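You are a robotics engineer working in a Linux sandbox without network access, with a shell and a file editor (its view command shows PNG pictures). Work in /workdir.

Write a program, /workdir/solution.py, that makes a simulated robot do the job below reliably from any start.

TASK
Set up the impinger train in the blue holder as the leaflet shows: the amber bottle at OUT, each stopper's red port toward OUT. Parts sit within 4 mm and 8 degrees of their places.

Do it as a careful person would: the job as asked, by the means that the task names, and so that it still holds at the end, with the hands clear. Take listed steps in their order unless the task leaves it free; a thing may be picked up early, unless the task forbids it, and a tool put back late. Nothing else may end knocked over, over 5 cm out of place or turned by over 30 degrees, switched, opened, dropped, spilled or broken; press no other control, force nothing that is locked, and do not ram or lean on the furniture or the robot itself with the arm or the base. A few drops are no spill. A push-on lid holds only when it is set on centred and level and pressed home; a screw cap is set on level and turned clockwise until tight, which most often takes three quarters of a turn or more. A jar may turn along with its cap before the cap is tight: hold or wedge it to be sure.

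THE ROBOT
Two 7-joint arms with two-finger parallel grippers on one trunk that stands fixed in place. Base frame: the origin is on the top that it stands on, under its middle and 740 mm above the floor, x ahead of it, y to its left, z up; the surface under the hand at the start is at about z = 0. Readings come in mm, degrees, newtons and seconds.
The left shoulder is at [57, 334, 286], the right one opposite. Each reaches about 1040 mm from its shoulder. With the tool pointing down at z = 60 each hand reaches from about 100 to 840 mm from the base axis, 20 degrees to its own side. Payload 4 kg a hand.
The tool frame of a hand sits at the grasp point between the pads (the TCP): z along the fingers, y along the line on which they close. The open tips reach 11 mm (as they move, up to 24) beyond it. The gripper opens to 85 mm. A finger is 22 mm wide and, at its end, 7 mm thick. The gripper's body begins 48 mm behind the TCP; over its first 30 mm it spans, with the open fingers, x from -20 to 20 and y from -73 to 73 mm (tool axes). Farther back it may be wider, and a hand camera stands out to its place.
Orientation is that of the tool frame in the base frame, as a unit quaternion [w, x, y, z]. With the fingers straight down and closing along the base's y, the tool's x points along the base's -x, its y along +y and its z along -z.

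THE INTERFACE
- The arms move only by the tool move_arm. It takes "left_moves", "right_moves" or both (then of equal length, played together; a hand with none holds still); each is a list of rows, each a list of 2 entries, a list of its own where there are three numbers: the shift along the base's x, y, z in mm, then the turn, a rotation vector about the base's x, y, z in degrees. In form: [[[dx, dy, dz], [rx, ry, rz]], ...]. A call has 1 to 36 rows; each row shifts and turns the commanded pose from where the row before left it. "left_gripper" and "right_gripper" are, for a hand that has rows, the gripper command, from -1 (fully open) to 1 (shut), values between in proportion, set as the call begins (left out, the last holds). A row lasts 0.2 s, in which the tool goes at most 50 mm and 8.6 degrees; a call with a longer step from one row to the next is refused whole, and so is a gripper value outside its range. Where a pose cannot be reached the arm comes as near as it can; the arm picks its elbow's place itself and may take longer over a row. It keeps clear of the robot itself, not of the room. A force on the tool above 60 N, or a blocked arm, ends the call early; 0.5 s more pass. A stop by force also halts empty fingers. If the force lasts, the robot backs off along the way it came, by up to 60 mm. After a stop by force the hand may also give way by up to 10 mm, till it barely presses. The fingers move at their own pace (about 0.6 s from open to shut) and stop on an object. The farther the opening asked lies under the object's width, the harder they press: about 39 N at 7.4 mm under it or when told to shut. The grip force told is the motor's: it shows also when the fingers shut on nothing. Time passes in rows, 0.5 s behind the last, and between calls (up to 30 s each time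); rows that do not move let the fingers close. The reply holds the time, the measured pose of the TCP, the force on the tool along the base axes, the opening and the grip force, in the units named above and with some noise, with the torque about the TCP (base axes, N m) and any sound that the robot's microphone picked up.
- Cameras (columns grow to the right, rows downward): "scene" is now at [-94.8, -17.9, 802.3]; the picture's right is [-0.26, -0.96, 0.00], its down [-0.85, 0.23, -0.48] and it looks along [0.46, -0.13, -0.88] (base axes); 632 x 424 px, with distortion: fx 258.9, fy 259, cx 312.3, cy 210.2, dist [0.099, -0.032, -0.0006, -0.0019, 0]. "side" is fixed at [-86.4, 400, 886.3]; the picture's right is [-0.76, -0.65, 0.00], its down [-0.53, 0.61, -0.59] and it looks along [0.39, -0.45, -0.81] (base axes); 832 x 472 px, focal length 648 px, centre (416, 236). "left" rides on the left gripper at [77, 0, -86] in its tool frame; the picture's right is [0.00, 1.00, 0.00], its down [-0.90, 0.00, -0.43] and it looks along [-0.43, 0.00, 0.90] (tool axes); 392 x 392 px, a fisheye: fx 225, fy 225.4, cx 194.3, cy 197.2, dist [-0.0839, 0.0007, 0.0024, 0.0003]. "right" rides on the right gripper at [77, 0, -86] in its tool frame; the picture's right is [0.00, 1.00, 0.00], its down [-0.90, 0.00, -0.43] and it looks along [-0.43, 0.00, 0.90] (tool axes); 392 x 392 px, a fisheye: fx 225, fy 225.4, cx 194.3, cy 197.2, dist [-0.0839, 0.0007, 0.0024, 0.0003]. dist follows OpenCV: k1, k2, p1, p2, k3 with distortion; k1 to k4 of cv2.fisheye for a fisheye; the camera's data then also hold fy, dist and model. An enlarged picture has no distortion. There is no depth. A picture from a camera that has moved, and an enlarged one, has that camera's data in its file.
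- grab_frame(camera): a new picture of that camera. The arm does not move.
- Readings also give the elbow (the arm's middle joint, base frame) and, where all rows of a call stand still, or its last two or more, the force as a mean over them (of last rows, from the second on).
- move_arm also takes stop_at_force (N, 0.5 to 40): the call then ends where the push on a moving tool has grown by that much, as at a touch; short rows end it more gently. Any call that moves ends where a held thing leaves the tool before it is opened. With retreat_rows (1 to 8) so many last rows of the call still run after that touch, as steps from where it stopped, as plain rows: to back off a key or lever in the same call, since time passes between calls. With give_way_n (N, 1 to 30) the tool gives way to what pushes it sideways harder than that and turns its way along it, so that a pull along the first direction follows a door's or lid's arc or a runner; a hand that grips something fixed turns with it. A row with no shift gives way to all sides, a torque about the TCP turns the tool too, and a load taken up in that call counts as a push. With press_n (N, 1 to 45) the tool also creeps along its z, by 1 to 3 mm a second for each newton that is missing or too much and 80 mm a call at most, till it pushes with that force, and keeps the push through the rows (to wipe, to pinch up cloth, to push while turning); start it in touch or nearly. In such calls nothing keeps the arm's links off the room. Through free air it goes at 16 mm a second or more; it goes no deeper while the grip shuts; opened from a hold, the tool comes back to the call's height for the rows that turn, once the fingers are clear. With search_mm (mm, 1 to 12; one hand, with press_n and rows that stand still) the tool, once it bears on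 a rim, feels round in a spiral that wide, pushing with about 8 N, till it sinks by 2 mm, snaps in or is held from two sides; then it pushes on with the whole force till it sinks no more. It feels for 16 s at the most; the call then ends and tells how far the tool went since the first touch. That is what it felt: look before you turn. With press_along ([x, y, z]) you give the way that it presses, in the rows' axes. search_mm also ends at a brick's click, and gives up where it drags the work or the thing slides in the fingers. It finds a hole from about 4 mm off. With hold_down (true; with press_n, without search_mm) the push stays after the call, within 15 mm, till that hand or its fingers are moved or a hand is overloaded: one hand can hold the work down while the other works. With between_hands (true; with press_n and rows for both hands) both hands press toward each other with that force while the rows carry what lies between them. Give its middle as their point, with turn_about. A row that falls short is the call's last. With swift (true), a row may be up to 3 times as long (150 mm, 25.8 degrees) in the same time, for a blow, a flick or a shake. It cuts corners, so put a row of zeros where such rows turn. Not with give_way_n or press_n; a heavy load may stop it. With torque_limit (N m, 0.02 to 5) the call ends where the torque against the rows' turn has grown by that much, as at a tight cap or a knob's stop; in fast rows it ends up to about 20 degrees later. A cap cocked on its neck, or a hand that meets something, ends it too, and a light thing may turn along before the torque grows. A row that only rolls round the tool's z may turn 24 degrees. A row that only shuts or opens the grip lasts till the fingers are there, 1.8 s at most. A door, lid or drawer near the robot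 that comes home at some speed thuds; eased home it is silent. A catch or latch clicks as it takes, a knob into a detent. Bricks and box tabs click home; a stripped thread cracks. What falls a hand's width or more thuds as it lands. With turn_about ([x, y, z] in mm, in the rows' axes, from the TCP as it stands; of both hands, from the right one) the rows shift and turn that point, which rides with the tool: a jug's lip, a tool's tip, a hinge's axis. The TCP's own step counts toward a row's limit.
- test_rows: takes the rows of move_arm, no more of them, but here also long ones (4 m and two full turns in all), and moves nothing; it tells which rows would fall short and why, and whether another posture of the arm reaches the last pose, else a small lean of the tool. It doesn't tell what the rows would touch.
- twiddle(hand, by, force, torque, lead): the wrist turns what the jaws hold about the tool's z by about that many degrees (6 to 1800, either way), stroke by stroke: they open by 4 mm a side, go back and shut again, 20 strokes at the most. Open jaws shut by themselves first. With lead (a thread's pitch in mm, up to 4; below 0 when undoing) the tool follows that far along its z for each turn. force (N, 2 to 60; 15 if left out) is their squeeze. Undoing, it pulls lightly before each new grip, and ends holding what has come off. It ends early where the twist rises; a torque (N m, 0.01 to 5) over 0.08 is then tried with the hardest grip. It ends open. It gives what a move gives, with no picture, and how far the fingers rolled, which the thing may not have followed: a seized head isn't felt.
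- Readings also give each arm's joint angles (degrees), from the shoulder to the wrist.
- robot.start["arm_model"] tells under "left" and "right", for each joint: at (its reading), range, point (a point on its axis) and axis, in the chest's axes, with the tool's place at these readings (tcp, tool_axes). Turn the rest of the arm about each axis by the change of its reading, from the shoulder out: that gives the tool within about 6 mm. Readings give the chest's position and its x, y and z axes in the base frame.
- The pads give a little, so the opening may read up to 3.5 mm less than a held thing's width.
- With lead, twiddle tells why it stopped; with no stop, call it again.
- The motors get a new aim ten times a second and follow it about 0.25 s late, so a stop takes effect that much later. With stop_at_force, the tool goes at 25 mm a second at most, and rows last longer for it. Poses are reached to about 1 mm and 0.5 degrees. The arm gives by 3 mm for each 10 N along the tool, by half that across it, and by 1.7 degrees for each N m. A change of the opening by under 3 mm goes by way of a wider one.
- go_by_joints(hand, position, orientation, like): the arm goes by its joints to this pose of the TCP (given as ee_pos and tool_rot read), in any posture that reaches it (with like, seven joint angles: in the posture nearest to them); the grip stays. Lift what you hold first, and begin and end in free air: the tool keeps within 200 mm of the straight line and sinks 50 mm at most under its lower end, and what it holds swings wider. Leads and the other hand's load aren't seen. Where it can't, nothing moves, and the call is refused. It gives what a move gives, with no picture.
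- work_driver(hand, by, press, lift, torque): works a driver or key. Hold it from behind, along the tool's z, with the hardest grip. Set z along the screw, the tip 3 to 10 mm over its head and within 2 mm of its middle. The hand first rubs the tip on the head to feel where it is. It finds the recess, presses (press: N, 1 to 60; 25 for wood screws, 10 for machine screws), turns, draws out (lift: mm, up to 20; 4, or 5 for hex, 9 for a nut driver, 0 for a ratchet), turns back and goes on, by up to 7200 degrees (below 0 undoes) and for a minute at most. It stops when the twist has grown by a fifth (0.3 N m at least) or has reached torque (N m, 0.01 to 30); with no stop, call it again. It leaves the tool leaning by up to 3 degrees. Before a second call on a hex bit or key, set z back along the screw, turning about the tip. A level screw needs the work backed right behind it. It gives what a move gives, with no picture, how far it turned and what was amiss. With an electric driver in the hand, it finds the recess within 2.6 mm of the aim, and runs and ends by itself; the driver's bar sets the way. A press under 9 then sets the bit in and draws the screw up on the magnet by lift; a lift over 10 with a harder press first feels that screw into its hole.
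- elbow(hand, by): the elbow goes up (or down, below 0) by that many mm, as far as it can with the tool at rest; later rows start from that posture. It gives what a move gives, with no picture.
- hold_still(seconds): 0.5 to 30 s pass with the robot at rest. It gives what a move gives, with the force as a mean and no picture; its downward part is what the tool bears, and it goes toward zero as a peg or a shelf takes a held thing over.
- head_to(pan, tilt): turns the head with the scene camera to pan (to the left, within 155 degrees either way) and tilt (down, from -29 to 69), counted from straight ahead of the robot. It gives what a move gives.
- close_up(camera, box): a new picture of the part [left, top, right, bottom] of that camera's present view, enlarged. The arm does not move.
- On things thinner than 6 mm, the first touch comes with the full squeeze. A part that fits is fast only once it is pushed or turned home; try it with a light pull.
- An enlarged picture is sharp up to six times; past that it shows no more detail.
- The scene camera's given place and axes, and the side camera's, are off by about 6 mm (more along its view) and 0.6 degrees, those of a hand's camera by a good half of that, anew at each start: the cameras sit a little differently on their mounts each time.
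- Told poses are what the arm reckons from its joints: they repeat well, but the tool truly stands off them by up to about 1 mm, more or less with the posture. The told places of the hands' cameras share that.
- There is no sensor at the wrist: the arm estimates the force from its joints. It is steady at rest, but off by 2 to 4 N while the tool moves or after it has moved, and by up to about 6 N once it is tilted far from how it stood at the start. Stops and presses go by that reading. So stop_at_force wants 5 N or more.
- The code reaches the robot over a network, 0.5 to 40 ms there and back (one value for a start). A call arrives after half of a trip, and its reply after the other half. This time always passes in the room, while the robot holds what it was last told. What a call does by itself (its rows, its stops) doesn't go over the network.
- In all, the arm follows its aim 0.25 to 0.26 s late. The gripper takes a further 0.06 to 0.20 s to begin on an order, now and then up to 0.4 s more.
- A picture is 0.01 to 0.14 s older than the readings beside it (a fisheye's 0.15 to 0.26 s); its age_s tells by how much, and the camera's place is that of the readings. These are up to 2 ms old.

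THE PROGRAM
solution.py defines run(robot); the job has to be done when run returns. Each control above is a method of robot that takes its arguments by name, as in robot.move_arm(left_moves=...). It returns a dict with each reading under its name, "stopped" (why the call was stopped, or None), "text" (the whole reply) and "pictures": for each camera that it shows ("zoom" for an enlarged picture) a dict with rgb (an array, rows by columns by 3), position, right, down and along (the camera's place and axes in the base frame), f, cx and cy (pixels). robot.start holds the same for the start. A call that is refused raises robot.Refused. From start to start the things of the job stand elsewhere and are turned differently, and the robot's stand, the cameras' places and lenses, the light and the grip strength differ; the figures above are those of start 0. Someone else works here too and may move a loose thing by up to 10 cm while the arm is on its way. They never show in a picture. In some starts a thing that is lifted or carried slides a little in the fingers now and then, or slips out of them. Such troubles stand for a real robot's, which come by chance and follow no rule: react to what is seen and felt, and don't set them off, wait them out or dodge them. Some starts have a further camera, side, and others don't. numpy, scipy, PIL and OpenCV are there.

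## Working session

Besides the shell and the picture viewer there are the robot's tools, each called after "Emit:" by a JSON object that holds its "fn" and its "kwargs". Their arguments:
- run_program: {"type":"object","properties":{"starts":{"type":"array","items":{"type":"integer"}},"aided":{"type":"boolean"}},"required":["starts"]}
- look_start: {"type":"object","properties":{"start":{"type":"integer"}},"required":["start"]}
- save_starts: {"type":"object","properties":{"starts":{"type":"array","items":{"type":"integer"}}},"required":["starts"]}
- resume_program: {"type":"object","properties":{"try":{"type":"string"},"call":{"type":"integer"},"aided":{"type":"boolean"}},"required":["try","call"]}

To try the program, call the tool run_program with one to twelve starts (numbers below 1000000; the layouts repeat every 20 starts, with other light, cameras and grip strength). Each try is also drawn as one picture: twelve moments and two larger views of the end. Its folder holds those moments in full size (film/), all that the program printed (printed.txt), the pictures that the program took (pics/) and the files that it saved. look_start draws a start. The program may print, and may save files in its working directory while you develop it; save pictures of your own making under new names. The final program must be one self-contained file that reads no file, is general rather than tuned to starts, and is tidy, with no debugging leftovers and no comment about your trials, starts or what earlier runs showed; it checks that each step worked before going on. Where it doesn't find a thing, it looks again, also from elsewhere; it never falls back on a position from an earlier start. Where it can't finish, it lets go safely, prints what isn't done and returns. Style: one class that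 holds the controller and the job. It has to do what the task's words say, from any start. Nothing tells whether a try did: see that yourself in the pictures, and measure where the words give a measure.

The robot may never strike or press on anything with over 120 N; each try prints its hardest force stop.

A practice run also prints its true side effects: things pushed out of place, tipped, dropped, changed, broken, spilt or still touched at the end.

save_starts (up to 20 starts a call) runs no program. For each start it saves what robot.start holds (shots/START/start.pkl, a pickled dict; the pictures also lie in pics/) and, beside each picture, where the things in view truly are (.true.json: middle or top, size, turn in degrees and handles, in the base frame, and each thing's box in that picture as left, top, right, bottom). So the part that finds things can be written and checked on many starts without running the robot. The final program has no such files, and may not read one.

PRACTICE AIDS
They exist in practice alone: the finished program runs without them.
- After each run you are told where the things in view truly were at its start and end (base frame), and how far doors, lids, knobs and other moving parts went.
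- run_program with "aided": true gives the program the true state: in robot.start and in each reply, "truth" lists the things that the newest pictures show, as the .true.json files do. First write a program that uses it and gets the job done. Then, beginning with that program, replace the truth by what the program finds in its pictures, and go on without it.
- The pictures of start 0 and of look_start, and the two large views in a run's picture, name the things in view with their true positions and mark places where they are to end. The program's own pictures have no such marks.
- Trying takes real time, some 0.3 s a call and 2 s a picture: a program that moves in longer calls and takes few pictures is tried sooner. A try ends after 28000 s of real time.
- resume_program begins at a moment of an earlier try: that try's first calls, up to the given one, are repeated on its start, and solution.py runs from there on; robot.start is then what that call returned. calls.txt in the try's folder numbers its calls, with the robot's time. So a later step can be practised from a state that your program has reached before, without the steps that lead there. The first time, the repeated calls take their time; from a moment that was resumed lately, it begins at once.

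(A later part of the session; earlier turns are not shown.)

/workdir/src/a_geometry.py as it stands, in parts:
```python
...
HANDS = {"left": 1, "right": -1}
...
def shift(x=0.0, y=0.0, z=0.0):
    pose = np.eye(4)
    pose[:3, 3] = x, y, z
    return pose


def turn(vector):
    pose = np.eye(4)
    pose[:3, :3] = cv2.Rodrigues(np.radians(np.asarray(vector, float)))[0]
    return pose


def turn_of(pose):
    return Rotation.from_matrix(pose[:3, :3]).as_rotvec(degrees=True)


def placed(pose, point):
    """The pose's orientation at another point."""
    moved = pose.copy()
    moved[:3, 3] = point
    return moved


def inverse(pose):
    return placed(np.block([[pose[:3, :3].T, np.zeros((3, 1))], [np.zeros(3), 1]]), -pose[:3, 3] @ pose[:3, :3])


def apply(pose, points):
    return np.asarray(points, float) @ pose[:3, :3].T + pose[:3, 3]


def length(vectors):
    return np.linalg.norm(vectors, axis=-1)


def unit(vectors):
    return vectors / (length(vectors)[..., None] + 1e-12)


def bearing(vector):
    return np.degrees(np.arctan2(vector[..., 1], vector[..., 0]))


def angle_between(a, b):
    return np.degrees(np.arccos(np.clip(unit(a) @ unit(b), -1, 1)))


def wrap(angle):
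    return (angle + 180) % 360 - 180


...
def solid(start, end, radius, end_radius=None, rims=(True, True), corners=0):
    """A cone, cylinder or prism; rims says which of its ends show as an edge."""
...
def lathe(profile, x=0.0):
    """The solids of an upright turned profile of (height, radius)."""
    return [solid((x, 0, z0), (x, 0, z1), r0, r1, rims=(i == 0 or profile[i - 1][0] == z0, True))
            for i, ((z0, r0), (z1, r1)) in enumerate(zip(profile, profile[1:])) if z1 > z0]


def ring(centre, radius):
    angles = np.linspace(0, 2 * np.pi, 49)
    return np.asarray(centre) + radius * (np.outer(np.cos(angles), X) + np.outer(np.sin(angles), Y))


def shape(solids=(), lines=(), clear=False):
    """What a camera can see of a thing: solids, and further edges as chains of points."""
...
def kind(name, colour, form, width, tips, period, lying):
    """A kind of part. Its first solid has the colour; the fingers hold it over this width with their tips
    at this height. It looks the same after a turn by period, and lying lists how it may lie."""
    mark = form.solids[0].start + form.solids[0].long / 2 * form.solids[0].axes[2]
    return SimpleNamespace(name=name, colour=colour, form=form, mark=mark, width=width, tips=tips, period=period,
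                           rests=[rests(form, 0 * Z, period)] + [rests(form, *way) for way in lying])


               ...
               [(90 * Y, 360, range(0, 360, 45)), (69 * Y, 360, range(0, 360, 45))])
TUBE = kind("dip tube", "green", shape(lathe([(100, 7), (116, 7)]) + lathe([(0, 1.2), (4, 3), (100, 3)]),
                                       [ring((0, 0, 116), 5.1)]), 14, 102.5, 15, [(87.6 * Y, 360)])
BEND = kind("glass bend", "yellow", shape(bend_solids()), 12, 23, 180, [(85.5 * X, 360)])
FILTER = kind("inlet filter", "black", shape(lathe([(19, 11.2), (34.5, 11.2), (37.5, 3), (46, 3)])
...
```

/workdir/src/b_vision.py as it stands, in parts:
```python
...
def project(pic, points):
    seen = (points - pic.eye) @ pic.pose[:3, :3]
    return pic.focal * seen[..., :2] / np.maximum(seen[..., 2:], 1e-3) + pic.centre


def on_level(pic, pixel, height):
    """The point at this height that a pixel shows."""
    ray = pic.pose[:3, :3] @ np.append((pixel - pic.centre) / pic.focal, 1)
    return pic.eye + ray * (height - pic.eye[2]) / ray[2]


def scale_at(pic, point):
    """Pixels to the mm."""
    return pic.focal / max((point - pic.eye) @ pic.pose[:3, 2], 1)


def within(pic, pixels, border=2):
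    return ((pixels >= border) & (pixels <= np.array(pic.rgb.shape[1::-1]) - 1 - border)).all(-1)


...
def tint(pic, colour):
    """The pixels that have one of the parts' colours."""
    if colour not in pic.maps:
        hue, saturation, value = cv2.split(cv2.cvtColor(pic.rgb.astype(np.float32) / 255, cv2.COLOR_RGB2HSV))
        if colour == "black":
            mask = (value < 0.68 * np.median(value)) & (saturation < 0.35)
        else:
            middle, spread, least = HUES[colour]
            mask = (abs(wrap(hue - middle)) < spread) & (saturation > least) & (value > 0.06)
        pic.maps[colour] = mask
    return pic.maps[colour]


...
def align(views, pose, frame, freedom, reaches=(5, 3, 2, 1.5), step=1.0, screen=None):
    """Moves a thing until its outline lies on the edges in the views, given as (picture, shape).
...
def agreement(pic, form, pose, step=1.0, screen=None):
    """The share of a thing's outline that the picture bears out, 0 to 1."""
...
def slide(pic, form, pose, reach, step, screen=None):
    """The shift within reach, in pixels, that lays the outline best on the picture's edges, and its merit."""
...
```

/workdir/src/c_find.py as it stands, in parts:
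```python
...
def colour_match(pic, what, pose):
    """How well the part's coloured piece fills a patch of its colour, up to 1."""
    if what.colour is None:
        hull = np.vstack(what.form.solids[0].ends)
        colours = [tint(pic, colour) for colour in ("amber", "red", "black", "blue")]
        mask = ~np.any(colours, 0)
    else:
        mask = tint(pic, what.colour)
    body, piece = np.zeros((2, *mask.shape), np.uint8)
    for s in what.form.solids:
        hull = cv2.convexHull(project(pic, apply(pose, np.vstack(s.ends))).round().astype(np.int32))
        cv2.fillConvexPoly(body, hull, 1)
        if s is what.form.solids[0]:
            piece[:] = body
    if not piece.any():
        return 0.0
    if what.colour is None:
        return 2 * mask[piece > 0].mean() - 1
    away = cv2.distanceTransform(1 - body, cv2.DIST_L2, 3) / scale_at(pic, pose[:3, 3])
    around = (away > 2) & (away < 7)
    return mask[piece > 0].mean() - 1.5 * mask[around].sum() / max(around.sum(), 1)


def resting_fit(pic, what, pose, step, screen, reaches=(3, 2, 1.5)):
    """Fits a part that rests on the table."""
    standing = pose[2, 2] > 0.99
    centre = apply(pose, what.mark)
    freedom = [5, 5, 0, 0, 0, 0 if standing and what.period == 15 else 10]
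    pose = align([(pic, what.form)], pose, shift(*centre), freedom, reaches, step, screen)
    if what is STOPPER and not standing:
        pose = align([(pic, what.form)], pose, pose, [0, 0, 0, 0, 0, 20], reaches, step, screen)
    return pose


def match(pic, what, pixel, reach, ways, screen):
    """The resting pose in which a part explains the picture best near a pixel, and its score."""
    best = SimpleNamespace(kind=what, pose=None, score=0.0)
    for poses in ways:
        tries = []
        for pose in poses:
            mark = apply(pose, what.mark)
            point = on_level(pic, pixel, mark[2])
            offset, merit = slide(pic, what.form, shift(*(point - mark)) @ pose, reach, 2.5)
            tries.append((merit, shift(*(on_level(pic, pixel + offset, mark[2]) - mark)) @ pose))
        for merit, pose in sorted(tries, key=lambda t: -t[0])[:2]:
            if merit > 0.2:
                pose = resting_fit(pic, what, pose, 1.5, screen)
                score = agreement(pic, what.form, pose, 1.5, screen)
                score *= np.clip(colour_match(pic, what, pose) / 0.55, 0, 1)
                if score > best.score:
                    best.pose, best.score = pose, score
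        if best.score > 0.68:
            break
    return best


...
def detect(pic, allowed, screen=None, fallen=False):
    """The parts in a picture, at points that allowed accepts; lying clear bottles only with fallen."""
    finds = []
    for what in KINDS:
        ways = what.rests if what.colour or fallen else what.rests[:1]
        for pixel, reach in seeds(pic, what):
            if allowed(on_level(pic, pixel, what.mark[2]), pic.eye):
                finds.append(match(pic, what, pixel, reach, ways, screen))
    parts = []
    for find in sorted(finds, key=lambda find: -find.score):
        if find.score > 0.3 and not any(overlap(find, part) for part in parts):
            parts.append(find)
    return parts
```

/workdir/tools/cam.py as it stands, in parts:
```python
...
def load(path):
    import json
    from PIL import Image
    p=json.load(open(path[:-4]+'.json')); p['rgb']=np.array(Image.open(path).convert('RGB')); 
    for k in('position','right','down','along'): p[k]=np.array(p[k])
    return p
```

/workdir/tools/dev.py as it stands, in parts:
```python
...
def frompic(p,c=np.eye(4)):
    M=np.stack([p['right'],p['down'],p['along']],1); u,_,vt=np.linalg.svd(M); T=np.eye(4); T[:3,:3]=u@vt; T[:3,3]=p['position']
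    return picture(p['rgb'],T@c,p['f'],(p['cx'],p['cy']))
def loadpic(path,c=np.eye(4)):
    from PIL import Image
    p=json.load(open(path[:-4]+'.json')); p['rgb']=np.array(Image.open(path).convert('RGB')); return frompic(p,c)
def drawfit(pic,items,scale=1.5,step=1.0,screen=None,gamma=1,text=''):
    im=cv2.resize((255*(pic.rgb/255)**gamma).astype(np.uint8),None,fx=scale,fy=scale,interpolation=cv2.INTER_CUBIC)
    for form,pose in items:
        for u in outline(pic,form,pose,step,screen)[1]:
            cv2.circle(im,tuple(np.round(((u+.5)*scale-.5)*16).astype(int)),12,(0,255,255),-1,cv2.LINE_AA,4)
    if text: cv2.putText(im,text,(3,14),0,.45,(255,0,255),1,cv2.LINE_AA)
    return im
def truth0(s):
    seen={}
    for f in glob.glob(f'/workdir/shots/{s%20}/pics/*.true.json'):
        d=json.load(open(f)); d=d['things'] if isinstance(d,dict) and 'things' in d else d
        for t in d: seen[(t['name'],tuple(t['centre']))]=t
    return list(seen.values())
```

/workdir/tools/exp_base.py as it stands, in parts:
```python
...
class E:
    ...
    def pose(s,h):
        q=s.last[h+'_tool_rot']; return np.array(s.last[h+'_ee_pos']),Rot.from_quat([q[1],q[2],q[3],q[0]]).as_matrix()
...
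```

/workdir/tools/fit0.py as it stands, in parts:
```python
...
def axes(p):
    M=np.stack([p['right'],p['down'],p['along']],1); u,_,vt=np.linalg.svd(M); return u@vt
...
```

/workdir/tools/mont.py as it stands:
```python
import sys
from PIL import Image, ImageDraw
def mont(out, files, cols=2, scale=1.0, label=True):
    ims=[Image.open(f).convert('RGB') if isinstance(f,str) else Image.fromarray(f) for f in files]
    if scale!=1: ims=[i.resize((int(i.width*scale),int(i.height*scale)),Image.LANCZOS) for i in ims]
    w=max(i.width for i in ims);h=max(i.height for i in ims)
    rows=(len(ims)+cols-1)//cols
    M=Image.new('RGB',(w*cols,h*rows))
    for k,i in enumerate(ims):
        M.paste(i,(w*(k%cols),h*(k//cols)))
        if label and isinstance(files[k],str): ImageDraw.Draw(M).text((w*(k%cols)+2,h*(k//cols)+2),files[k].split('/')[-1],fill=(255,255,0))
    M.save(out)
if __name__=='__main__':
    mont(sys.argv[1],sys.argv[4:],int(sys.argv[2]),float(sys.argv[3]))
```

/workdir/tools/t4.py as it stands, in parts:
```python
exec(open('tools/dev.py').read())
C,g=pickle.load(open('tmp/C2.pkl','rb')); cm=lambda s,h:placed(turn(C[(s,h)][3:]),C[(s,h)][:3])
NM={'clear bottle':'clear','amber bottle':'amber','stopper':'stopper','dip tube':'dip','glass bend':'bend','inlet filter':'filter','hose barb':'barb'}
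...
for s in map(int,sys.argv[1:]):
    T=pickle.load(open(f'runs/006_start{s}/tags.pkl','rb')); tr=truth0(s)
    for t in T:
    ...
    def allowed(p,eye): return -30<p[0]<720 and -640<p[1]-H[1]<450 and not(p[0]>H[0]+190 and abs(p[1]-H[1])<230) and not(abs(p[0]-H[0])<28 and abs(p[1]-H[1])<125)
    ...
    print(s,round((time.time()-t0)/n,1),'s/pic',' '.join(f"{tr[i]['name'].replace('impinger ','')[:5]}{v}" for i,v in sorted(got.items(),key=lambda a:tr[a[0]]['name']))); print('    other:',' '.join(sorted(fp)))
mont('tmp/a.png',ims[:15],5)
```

```bash
cd /workdir; ls src; cat > tools/t5.py <<'EOF'
exec(open('tools/dev.py').read())
C,g=pickle.load(open('tmp/C2.pkl','rb')); cm=lambda s,h:placed(turn(C[(s,h)][3:]),C[(s,h)][:3])
ims=[]
for s,xy,z in((0,(64,11),25),(0,(483,329),7),(0,(335,-511),15),(0,(206,-574),20),(4,(268,317),30),(4,(312,-254),25),(4,(47,-34),10),(6,(52,15),10),(6,(212,-439),10),(8,(134,427),7),(8,(379,-60),20),(8,(300,-306),10),(8,(186,-289),10),(7,(148,222),50),(5,(229,-165),10),(3,(490,-619),10)):
    T=pickle.load(open(f'runs/006_start{s}/tags.pkl','rb')); k=0
    if s==7: xy=[t['centre'][:2] for t in truth0(7) if 'clear' in t['name']][1]; print([t['centre'] for t in truth0(7) if 'clear' in t['name']])
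    P=np.array([*xy,z],float)
    V=[frompic(t[2],cm(s,t[1])) for t in T if t[0]=='survey']; V=[v for v in V if within(v,project(v,P),15)]; V.sort(key=lambda v:length(v.eye-P))
    for v in (V+V)[:2]:
        im=cv2.resize(cv2.getRectSubPix(v.rgb,(80,80),tuple(project(v,P))),None,fx=2.5,fy=2.5,interpolation=cv2.INTER_CUBIC); cv2.putText(im,f'{s} {xy}',(2,12),0,.4,(255,0,255)); ims.append(im)
mont('tmp/a.png',ims,8)
EOF
python tools/t5.py
```

```text
a_geometry.py
b_vision.py
c_find.py
[[174.0, 151.0, 50.0], [148.0, 260.0, 50.0], [236.0, -3.0, 50.0]]
```

View /workdir/tmp/a.png

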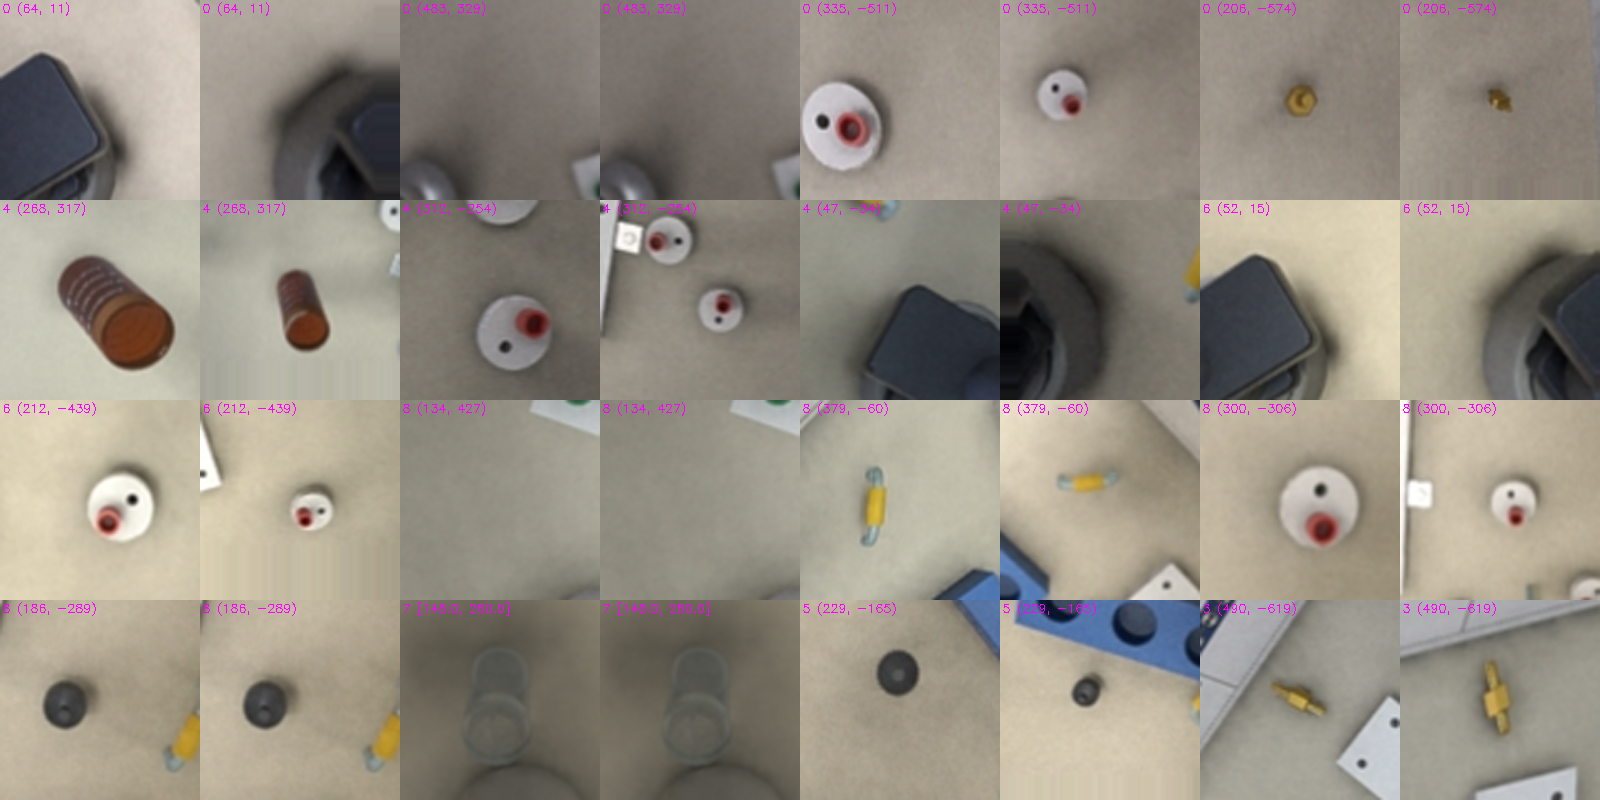

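```bash
cd /workdir; python - <<'EOF'
s=open('src/b_vision.py').read()
s=s.replace('''            mask = (value < 0.68 * np.median(value)) & (saturation < 0.35)
''','''            span = 2 * round(np.clip(40 * scale_at(pic, on_level(pic, np.array(value.shape[::-1]) / 2, 25)), 10, 120)) + 1
            ground = cv2.medianBlur(pic.rgb.max(2), span) / 255
            mask = (value < 0.66 * ground) & (saturation < 0.35)
''')
open('src/b_vision.py','w').write(s)
s=open('src/c_find.py').read()
s=s.replace('''        hull = np.vstack(what.form.solids[0].ends)
        colours = [tint(pic, colour) for colour in ("amber", "red", "black", "blue")]
        mask = ~np.any(colours, 0)
''','''        mask = ~(tint(pic, "amber") | tint(pic, "red"))
''')
s=s.replace('''        return 2 * mask[piece > 0].mean() - 1
''','''        return 1 - 5 * (~mask[piece > 0]).mean()
''')
s=s.replace('''def resting_fit(''','''def seen_as(what, pose):
    """A tube that stands in its rack shows only its head."""
    return TUBE_HEAD if what is TUBE and pose[2, 2] > 0.9 else what.form


def in_full(pic, what, pose):
    corners = np.vstack([end[::6] for s in seen_as(what, pose).solids for end in s.ends])
    return within(pic, project(pic, apply(pose, corners)), -3).all()


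def resting_fit(''')
s=s.replace('''    pose = align([(pic, what.form)], pose, shift(*centre), freedom''','''    pose = align([(pic, seen_as(what, pose))], pose, shift(*centre), freedom''')
s=s.replace('slide(pic, what.form, shift(*(point','slide(pic, seen_as(what, pose), shift(*(point')
s=s.replace('score = agreement(pic, what.form, pose, 1.5, screen)','score = agreement(pic, seen_as(what, pose), pose, 1.5, screen)')
s=s.replace('''            parts.append(find)
    return parts''','''            parts.append(find)
    return [part for part in parts if in_full(pic, part.kind, part.pose)]''')
s=s.replace('''            if allowed(on_level(pic, pixel, what.mark[2]), pic.eye):''','''            if within(pic, pixel, 10) and allowed(on_level(pic, pixel, what.mark[2]), pic.eye):''')
open('src/c_find.py','w').write(s)
s=open('src/a_geometry.py').read()
s=s.replace('''TUBE = kind("dip tube", "green", shape(lathe([(100, 7), (116, 7)]) + lathe([(0, 1.2), (4, 3), (100, 3)]),
                                       [ring((0, 0, 116), 5.1)]), 14, 102.5, 15, [(87.6 * Y, 360)])
''','''TUBE_HEAD = shape(lathe([(100, 7), (116, 7)]), [ring((0, 0, 116), 5.1)])
TUBE = kind("dip tube", "green", shape(TUBE_HEAD.solids + lathe([(0, 1.2), (4, 3), (100, 3)]),
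                                       [ring((0, 0, 116), 5.1)]), 14, 102.5, 15, [(87.6 * Y, 360)])
''')
open('src/a_geometry.py','w').write(s)
EOF
cat > src/d_arm.py <<'EOF'


# ---------------------------------------------------------------- arm and gripper

UPPER_ARM, FOREARM, HAND = 421, 314, 309
OUTWARD = turn(180 * X)
CAMERA = shift(77, 0, -86) @ turn(-25.5 * Y) @ turn(90 * Z)


def shoulder(hand):
    return np.array([60.0, 330 * HANDS[hand], 286])


def posture(hand, poses):
    """The joint angles, with the elbow up, for tool poses, and by how many degrees they keep off the limits."""
    x, z = poses[..., :3, 0], poses[..., :3, 2]
    wrist = poses[..., :3, 3] - HAND * z - shoulder(hand)
    span, out = length(wrist), unit(wrist * [1, 1, 0])
    across = np.cross(Z, out)

    def corner(a, b, opposite):
        return np.arccos(np.clip((a * a + b * b - opposite * opposite) / (2 * a * b), -1, 1))

    def about(axis, a, b):
        return np.arctan2((np.cross(a, b) * axis).sum(-1), (a * b).sum(-1))

    rise = np.arcsin(wrist[..., 2] / span) + corner(UPPER_ARM, span, FOREARM)
    fore = unit(wrist - UPPER_ARM * (np.cos(rise)[..., None] * out + np.sin(rise)[..., None] * Z))
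    hinge = unit(np.cross(fore, z))
    angles = np.degrees(np.stack([about(Z, X, out), np.pi / 2 - rise, 0 * span, np.pi - corner(UPPER_ARM, FOREARM, span),
                                  about(fore, across, hinge), about(hinge, fore, z),
                                  about(-z, np.cross(z, hinge), x)], -1))
    low, high = np.array([[-150, -60, -1e3, 25, -100, 8, -160], [150, 100, 1e3, 143, 100, 110, 160]])
    slack = np.minimum(angles - low, high - angles).min(-1)
    return angles, np.minimum(slack, (length(wrist[..., :2]) - 130) / 3)
EOF
cat > tools/t6.py <<'EOF'
exec(open('tools/dev.py').read())
S=pickle.load(open('shots/0/start.pkl','rb'))
def fk(h,q):
    m=S['arm_model'][h]; T=np.eye(4)
    for a,p,ax,v in zip(m['at'],m['point'],m['axis'],q): T=T@shift(*p)@turn(unit(np.array(ax))*(v-a))@shift(*-np.array(p))
    E=shift(*m['tcp']); E[:3,:3]=np.array(m['tool_axes']).T
    return shift(0,0,285.7)@T@E
print(CAMERA)
for h in HANDS:
    for q in ([20,20,0,90,0,70,0],[20,20,0,90,0,70,50],[20,20,0,90,30,70,50],[-40,35,0,120,-30,50,-100]):
        print(h,q,posture(h,fk(h,q))[0])
EOF
python tools/t6.py; python tools/t4.py 0 3 7 8
```

```text
[[  0.    -0.9   -0.43  77.  ]
 [  1.     0.     0.     0.  ]
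 [  0.    -0.43   0.9  -86.  ]
 [  0.     0.     0.     1.  ]]
left [20, 20, 0, 90, 0, 70, 0] [-20.16  20.1    0.    90.07  -0.    69.84   0.16]
left [20, 20, 0, 90, 0, 70, 50] [-20.17  20.1    0.    90.07  -0.    69.84 -49.83]
left [20, 20, 0, 90, 30, 70, 50] [-20.13  20.1    0.    90.09  30.03  69.91 -49.78]
left [-40, 35, 0, 120, -30, 50, -100] [ 39.79  35.16   0.   120.03 -30.21  49.79  99.97]
right [20, 20, 0, 90, 0, 70, 0] [20.18 20.07  0.   90.11 -0.01 69.83 -0.18]
right [20, 20, 0, 90, 0, 70, 50] [20.17 20.08  0.   90.1  -0.01 69.83 49.83]
right [20, 20, 0, 90, 30, 70, 50] [ 20.14  20.08   0.    90.12 -30.03  69.9   49.78]
right [-40, 35, 0, 120, -30, 50, -100] [ -39.76   35.15    0.    120.03   30.21   49.8  -100.  ]
0 3.5 s/pic amber[71] clear[61, 67, 75, 71] clear[55, 53] clear[61, 65, 76, 74] dip t[48] dip t[50, 30] dip t[50, 31] dip t[31] glass[52, 57, 52, 66] glass[56, 58, 65] glass[54, 58] stopp[57, 76, 75] stopp[68, 46, 71] stopp[60, 60] stopp[75, 75] inlet[55, 54, 89, 75]
    other: barb(206,-574):53 barb(207,-573):39 barb_L(384,-33):36 barb_L(442,-194):41 barb_L(457,-553):32 clear(273,-448):31 clear(293,261):33 clear(382,78):30 filter_L(195,-2):38
3 3.5 s/pic amber[74, 84, 82] clear[62] clear[52, 59] clear[64, 57, 56] dip t[65, 56] dip t[53, 55] dip t[55, 59] dip t[58, 54] glass[50, 65] glass[48, 43, 59] glass[61, 48] stopp[67, 32, 59] stopp[65, 71, 64] stopp[68, 66, 68] stopp[67, 72] inlet[76, 57]
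    other: barb_L(414,-818):43 barb_L(488,-618):45 barb_L(493,-619):52 barb_L(494,-620):41 clear(-17,5):33 clear(303,-445):31 clear(327,-384):35 clear(357,-678):31 clear(392,-157):33 clear(438,-209):31 clear(442,-303):35 clear(445,-254):31 clear(463,-829):43 filter_L(111,2):31
7 3.2 s/pic amber[33, 75, 71] clear[61, 71] clear[47] clear[73, 76, 72, 69] dip t[61, 42] dip t[65, 42] dip t[64, 42] dip t[40] glass[61, 63] glass[55] glass[63, 67, 56, 67] stopp[66, 68, 75] stopp[74, 63, 71] stopp[77, 57] stopp[70, 79, 50] inlet[91, 59]
    other: barb(446,-279):42 barb(448,-279):34 barb_L(233,-85):31 barb_L(584,-391):35 clear(404,78):35 filter(462,-77):48 filter_L(173,-41):48 filter_L(462,-73):46 filter_L(611,126):31
8 3.1 s/pic amber[88] clear[71, 60, 72, 53] clear[66] clear[74, 73, 75, 73] dip t[71] dip t[54, 57] dip t[59] dip t[40, 67] glass[58, 63, 51] glass[62] glass[62, 70, 61, 50, 53] stopp[79, 66, 65, 62, 67, 72] stopp[60, 67, 63, 69] stopp[75, 64] stopp[65] inlet[69, 73]
    other: barb(460,-261):47 barb(461,-261):35 barb(466,-262):57 barb_L(104,-53):30 bend(464,-247):34 clear(-8,382):31 clear(128,297):32 clear(233,-375):40 clear(252,-41):30 clear(254,124):32 clear(286,198):32 clear(314,260):30 clear(322,-311):32 clear(45,-563):31
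```

```bash
cd /workdir; cat > tools/t7.py <<'EOF'
exec(open('tools/dev.py').read())
a=loadpic('runs/002_start0/pics/001_zoom.png'); b=loadpic('runs/002_start0/pics/004_zoom.png')
BL,BR=on_level(a,np.array([336,460.]),0),on_level(a,np.array([642,212.]),0); print(BL,BR,on_level(b,np.array([560,339.]),0),length(BL-BR))
n=unit(BL-BR); BR2=on_level(b,np.array([560,339.]),0)
for px,B in(((80,109),BR2+BL-BR),((541,29),BR2)):
    d=on_level(b,np.array(px,float),0)-b.eye; t=(B-b.eye)@n/(d@n); P=b.eye+t*d; print(P,P-B)
print('back foot',on_level(a,np.array([203,352.]),0))
C,g=pickle.load(open('tmp/C2.pkl','rb')); cm=lambda s,h:placed(turn(C[(s,h)][3:]),C[(s,h)][:3])
S=pickle.load(open('shots/0/start.pkl','rb')); side=frompic(S['pictures']['side'])
ims=[]
f=shape(lathe([(0,50),(70,50)],10)+lathe([(70,20),(800,20)],-10))
fb=[(shape(lathe([(0,48),(220,48),(220,60),(340,60)])),shift(60,330*k)) for k in(-1,1)]
ims.append(drawfit(side,[(f,np.eye(4))]+fb,1,6))
for s in (1,7):
  T=pickle.load(open(f'runs/006_start{s}/tags.pkl','rb'))
  for t in T:
    if t[0]=='survey':
        v=frompic(t[2],cm(s,t[1]))
        if within(v,project(v,np.array([0,0,60.])),10): ims.append(drawfit(v,[(f,np.eye(4))]+fb,1.2,6,gamma=.7))
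mont('tmp/a.png',ims[:4],2)
EOF
python tools/t7.py
```

```text
[534.26 100.38   0.  ] [ 535.91 -317.56    0.  ] [ 535.86 -339.5    -0.  ] 417.9415328160722
[648.23  78.89 287.76] [114.01   0.45 287.76]
[ 685.04 -338.91  262.69] [149.17   0.59 262.69]
back foot [726.45  99.73   0.  ]
```

View /workdir/tmp/a.png

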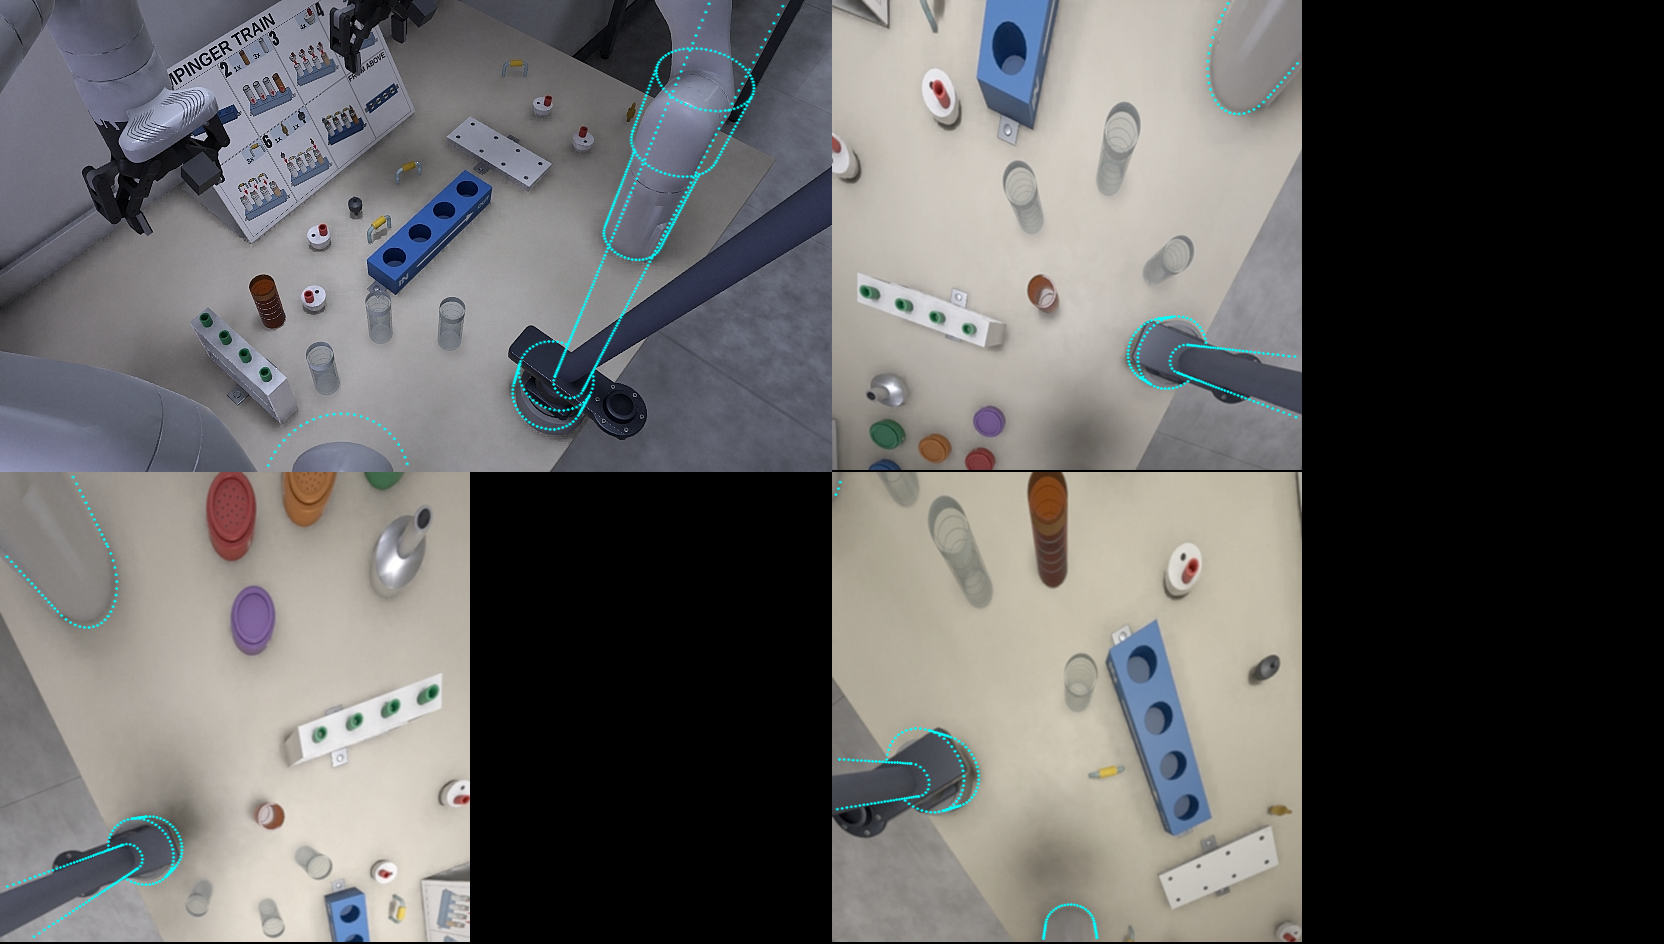

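```bash
cd /workdir; cat >> src/d_arm.py <<'EOF'


def swing(hand, start, end, roll_now):
    """Poses from start to end that go round the arm's base and keep the wrist's roll within its range."""
    def spelled(pose, roll_near):
        wrist = pose[:3, 3] - HAND * pose[:3, 2] - shoulder(hand)
        local = turn(-bearing(wrist) * Z) @ pose @ OUTWARD
        lean = unit(np.cross(Z, local[:3, 2])) * angle_between(Z, local[:3, 2])
        roll = roll_near + wrap(bearing((turn(-lean) @ local)[:3, 0]) - roll_near)
        return np.array([bearing(wrist), length(wrist[:2]), pose[2, 3], roll, *lean])

    poses = []
    for way, radius, height, roll, *lean in np.linspace(spelled(start, roll_now), spelled(end, posture(hand, end)[0][6]), 25):
        pose = shift(*shoulder(hand)[:2]) @ turn(way * Z) @ shift(radius) @ turn(lean) @ turn(roll * Z) @ OUTWARD @ shift(z=HAND)
        pose[2, 3] = height
        poses.append(pose)
    return np.array(poses)


def rows_along(poses, pace):
    """Rows for move_arm that follow the poses at up to pace mm a row, gently at both ends."""
    turns = [turn_of(b @ inverse(a)) for a, b in zip(poses, poses[1:])]
    costs = np.maximum(length(np.diff([pose[:3, 3] for pose in poses], axis=0)) / pace, length(np.array(turns)) / 8)
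    run = np.append(0, np.cumsum(costs + 1e-6))
    count = 1
    while True:
        speeds = np.minimum(1, np.minimum(np.arange(count) + 1, count - np.arange(count)) / 2.5)
        if speeds.sum() >= run[-1]:
            break
        count += 1
    stops = [poses[0]]
    for at in np.cumsum(speeds) / speeds.sum() * run[-1]:
        i = int(np.clip(np.searchsorted(run, at) - 1, 0, len(turns) - 1))
        share = (at - run[i]) / (run[i + 1] - run[i])
        stops.append(placed(turn(share * turns[i]) @ poses[i], (1 - share) * poses[i][:3, 3] + share * poses[i + 1][:3, 3]))
    return [[(b - a)[:3, 3].tolist(), turn_of(b @ inverse(a)).tolist()] for a, b in zip(stops, stops[1:])]


def fingertip(width):
    """How far the fingers reach beyond the TCP at this opening."""
    return np.sqrt(57.49 ** 2 - (width / 2 - 5.7) ** 2) - 33


def pad_edges(width):
    """The edges of the finger pads that the hand's own camera sees."""
    edges = np.array([[(11, 1.54, -35.5), (11, 1.54, -6)], [(11, 6.53, -35.5), (11, 6.53, -6)],
                      [(11, 2.5, -37.5), (11, 5.5, -37.5)], [(-11, 0, -33), (-11, 0, -6)], [(-5, 0, 0), (5, 0, 0)],
                      [(9.5, 2.5, -1.32), (9.5, 5.5, -1.32)]]) + [0, width / 2, fingertip(width) + 0.1]
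    return shape(lines=[*edges, *(edges * [1, -1, 1])])


@lru_cache(None)
def tool_balls(width):
    """The hand as balls: x, y, z and radius in the tool frame."""
    finger = [(x, 3.8, z, 3.9) for x in (-7, 0, 7) for z in (-4, -11, -18, -26, -34)]
    finger += [(0, 7.5, -13, 7.5), (0, 7.5, -22, 7.5), (0, 7.5, -31, 7.5), (0, 19, -47, 13), (12, 7, -44, 8), (-12, 7, -44, 8)]
    half = np.vstack([np.array(finger) + [0, width / 2, fingertip(width), 0],
                      [(0, max(42, width / 2 + 12), -68, 21), (0, 22, -72, 20), (52, 22, -168, 31)]])
    body = [(0, 0, -100, 39), (82, 0, -98, 27), (50, 0, -112, 16)] + [(0, 0, z, 48) for z in (-140, -190, -245, -300)]
    return np.vstack([half, half * [1, -1, 1, 1], body])


def part_balls(what, pose):
    """A part as balls."""
    balls = []
    for s in what.form.solids:
        radius = max(s.radii)
        for along in np.linspace(0, s.long, 2 + int(s.long / 12)):
            balls.append((*apply(pose, s.start + along * s.axes[2]), radius))
    return np.array(balls)


def behind_fingers(tool, width, points, eye):
    """Which points the fingers or the palm hide from the eye."""
    points, eye = apply(inverse(tool), points), apply(inverse(tool), eye)
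    ahead = points[:, None] + unit(eye - points)[:, None] * np.geomspace(0.5, 500, 110)[:, None]
    x, y, z = abs(ahead[..., 0]), abs(ahead[..., 1]) - width / 2, ahead[..., 2] - fingertip(width)
    pad = (x < 11.3) & (y > -0.3) & (y < 7.8) & (z < 0.3) & (z > -38)
    link = (x < 8) & (y > 7) & (y < 15) & (z < -6) & (z > -44)
    knuckle = (x < 20) & (y > 0) & (y < 32) & (z < -36) & (z > -70)
    palm = (x < 38) & (y + width / 2 < 60) & (ahead[..., 2] < -62) & (ahead[..., 2] > -150)
    return (pad | link | knuckle | palm).any(1)


def grasps(what, pose):
    """The ways to take a resting part: the tool's pose in the part's frame, the width and how much it costs."""
    def by_axis(tips, width, way, lean):
        tilt = np.radians(abs(lean))
        return (shift(z=tips + np.cos(tilt) + 6 * np.sin(tilt) + 5) @ turn(way * Z) @ turn((180 + lean) * Y)
                @ shift(z=6 - fingertip(width)))

    found = []
    for lean in (0, 10, -10, 20, -20, 30, -30, 37, -37, 45, -45, 53, -53):
        sunk = {BARB.name: 5, TUBE.name: 1.5}.get(what.name, 0) * (abs(lean) > 40)
        if what is BEND:
            for way in (0, 180):
                found.append((by_axis(5, 52, way + 90, lean), 52, 100))
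                for roll in (0, 12, -12, 24, -24, 36, -36):
                    grasp = shift(z=34) @ turn(roll * X) @ turn(way * Z) @ turn((180 + lean) * Y) @ shift(z=11 - fingertip(12))
                    found.append((grasp, 12, abs(roll) * 0.7))
        else:
            for way in range(0, 360, 30 if what is BARB else 15):
                width, cost = (16, 25) if what is BARB and way % 60 else (what.width, 0)
                found.append((by_axis(what.tips - sunk, width, way, lean), width, cost))
    ways = []
    for grasp, width, cost in found:
        tool = pose @ grasp
        balls = tool_balls(width)
        lift = 0.8 - (apply(tool, balls[:, :3])[:, 2] - balls[:, 3]).min()
        lean = angle_between(tool[:3, 2], -Z)
        if lean < 56 and lift < (1 if pose[2, 2] > 0.9 else 8):
            grasp = inverse(pose) @ shift(z=max(lift, 0)) @ tool
            ways.append(SimpleNamespace(grasp=grasp, width=width, cost=cost + lean + angle_between(grasp[:3, 2], -Z)))
    return ways


# ---------------------------------------------------------------- the holder and the train

def holder_shape():
    rim = [(-125, -30, 0), (125, -30, 0), (125, 30, 0), (-125, 30, 0), (-125, -30, 0)]
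    return shape(lines=[np.add(line, HOLDER_TOP * Z) for line in [rim] + [ring((x, 0, 0), 18.3) for x in HOLES]])


def train():
    """The leaflet's steps. The holder's frame has x toward OUT; a slot's part goes depth mm into those it is on."""
    def slot(what, x, z, depth, on):
        return SimpleNamespace(kind=what, place=shift(x, 0, FLOOR + z), depth=depth, on=on, part=None, tries=0)

    bottles = [slot(AMBER if x == HOLES[-1] else CLEAR, x, 0, HOLDER_TOP - FLOOR, []) for x in HOLES]
    stoppers = [slot(STOPPER, x, 88, 12, [bottle]) for x, bottle in zip(HOLES, bottles)]
    tubes = [slot(TUBE, x - PORT, 12, 100, [stopper]) for x, stopper in zip(HOLES, stoppers)]
    bends = [slot(BEND, HOLES[i] + PITCH / 2, 114, 14, [stoppers[i], tubes[i + 1]]) for i in range(3)]
    ends = [slot(FILTER, HOLES[0] - PORT, 114, 14, [tubes[0]]), slot(BARB, HOLES[-1] + PORT, 114, 14, [stoppers[-1]])]
    return bottles + stoppers + tubes + bends + ends


HOLES = [(i - 1.5) * PITCH for i in range(4)]
HOLDER = holder_shape()
ROBOT = [s for hand in HANDS for s in (solid((*shoulder(hand)[:2], 0), (*shoulder(hand)[:2], 220), 48),
                                       solid((*shoulder(hand)[:2], 220), (*shoulder(hand)[:2], 340), 62))]
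ROBOT += [solid((0, 0, 0), (0, 0, 115), 62), solid((-20, 0, 115), (-100, 0, 800), 45)]
EOF
python - <<'EOF'
import pickle
L=pickle.load(open('/workdir/runs/005_start20/log.pkl','rb'))
for n,k,r,t in L:
    if n=='move_arm' and r.get('stopped'): print(k.keys(), r['stopped'], r['text'][:300])
print(L[5][2]['text'][:900]); print(L[5][2].keys())
EOF
```

```text
t: 9.7
left_ee_pos: [399.9, 449.9, 399.5]
left_tool_rot: [0.0, -0.001, 1.0, 0.0]
left_ft_force: [0.5, 0.5, 1.3]
left_moment: [-0.15, 0.25, 0.11]
left_width: 85.2
left_grip_force: 0.2
left_joint angles: [-75.5, 25.9, -88.3, 81.2, 26.1, 97.2, 170.8]
left_elbow: [93.0, 504.9, 667.2]
right_ee_pos: [315.2, -110.6, 200.1]
right_tool_rot: [0.0, 1.0, -0.003, -0.001]
right_ft_force: [0.1, 1.2, -0.3]
right_moment: [-0.03, -0.01, -0.13]
right_width: 85.2
right_grip_force: 0.0
right_joint angles: [32.9, 12.0, -8.8, 114.9, 2.2, 53.3, -43.2]
right_elbow: [136.0, -288.0, 698.0]
right joints allow a turn about the tool's z of: [140.0, -300.0]
chest position: [0.0, -0.1, 285.9]
chest axes: [[1.0, 0.0, 0.0], [0.0, 1.0, 0.0], [0.0, 0.0, 1.0]]
head pan, tilt: [-7.4, 52.2]
dict_keys(['stopped', 'text', 't', 'left_ee_pos', 'left_tool_rot', 'left_ft_force', 'left_moment', 'left_width', 'left_grip_force', 'left_joint angles', 'left_elbow', 'right_ee_pos', 'right_tool_rot', 'right_ft_force', 'right_moment', 'right_width', 'right_grip_force', 'right_joint angles', 'right_elbow', "right joints allow a turn about the tool's z of", 'chest position', 'chest axes', 'head pan, tilt', 'truth'])
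```

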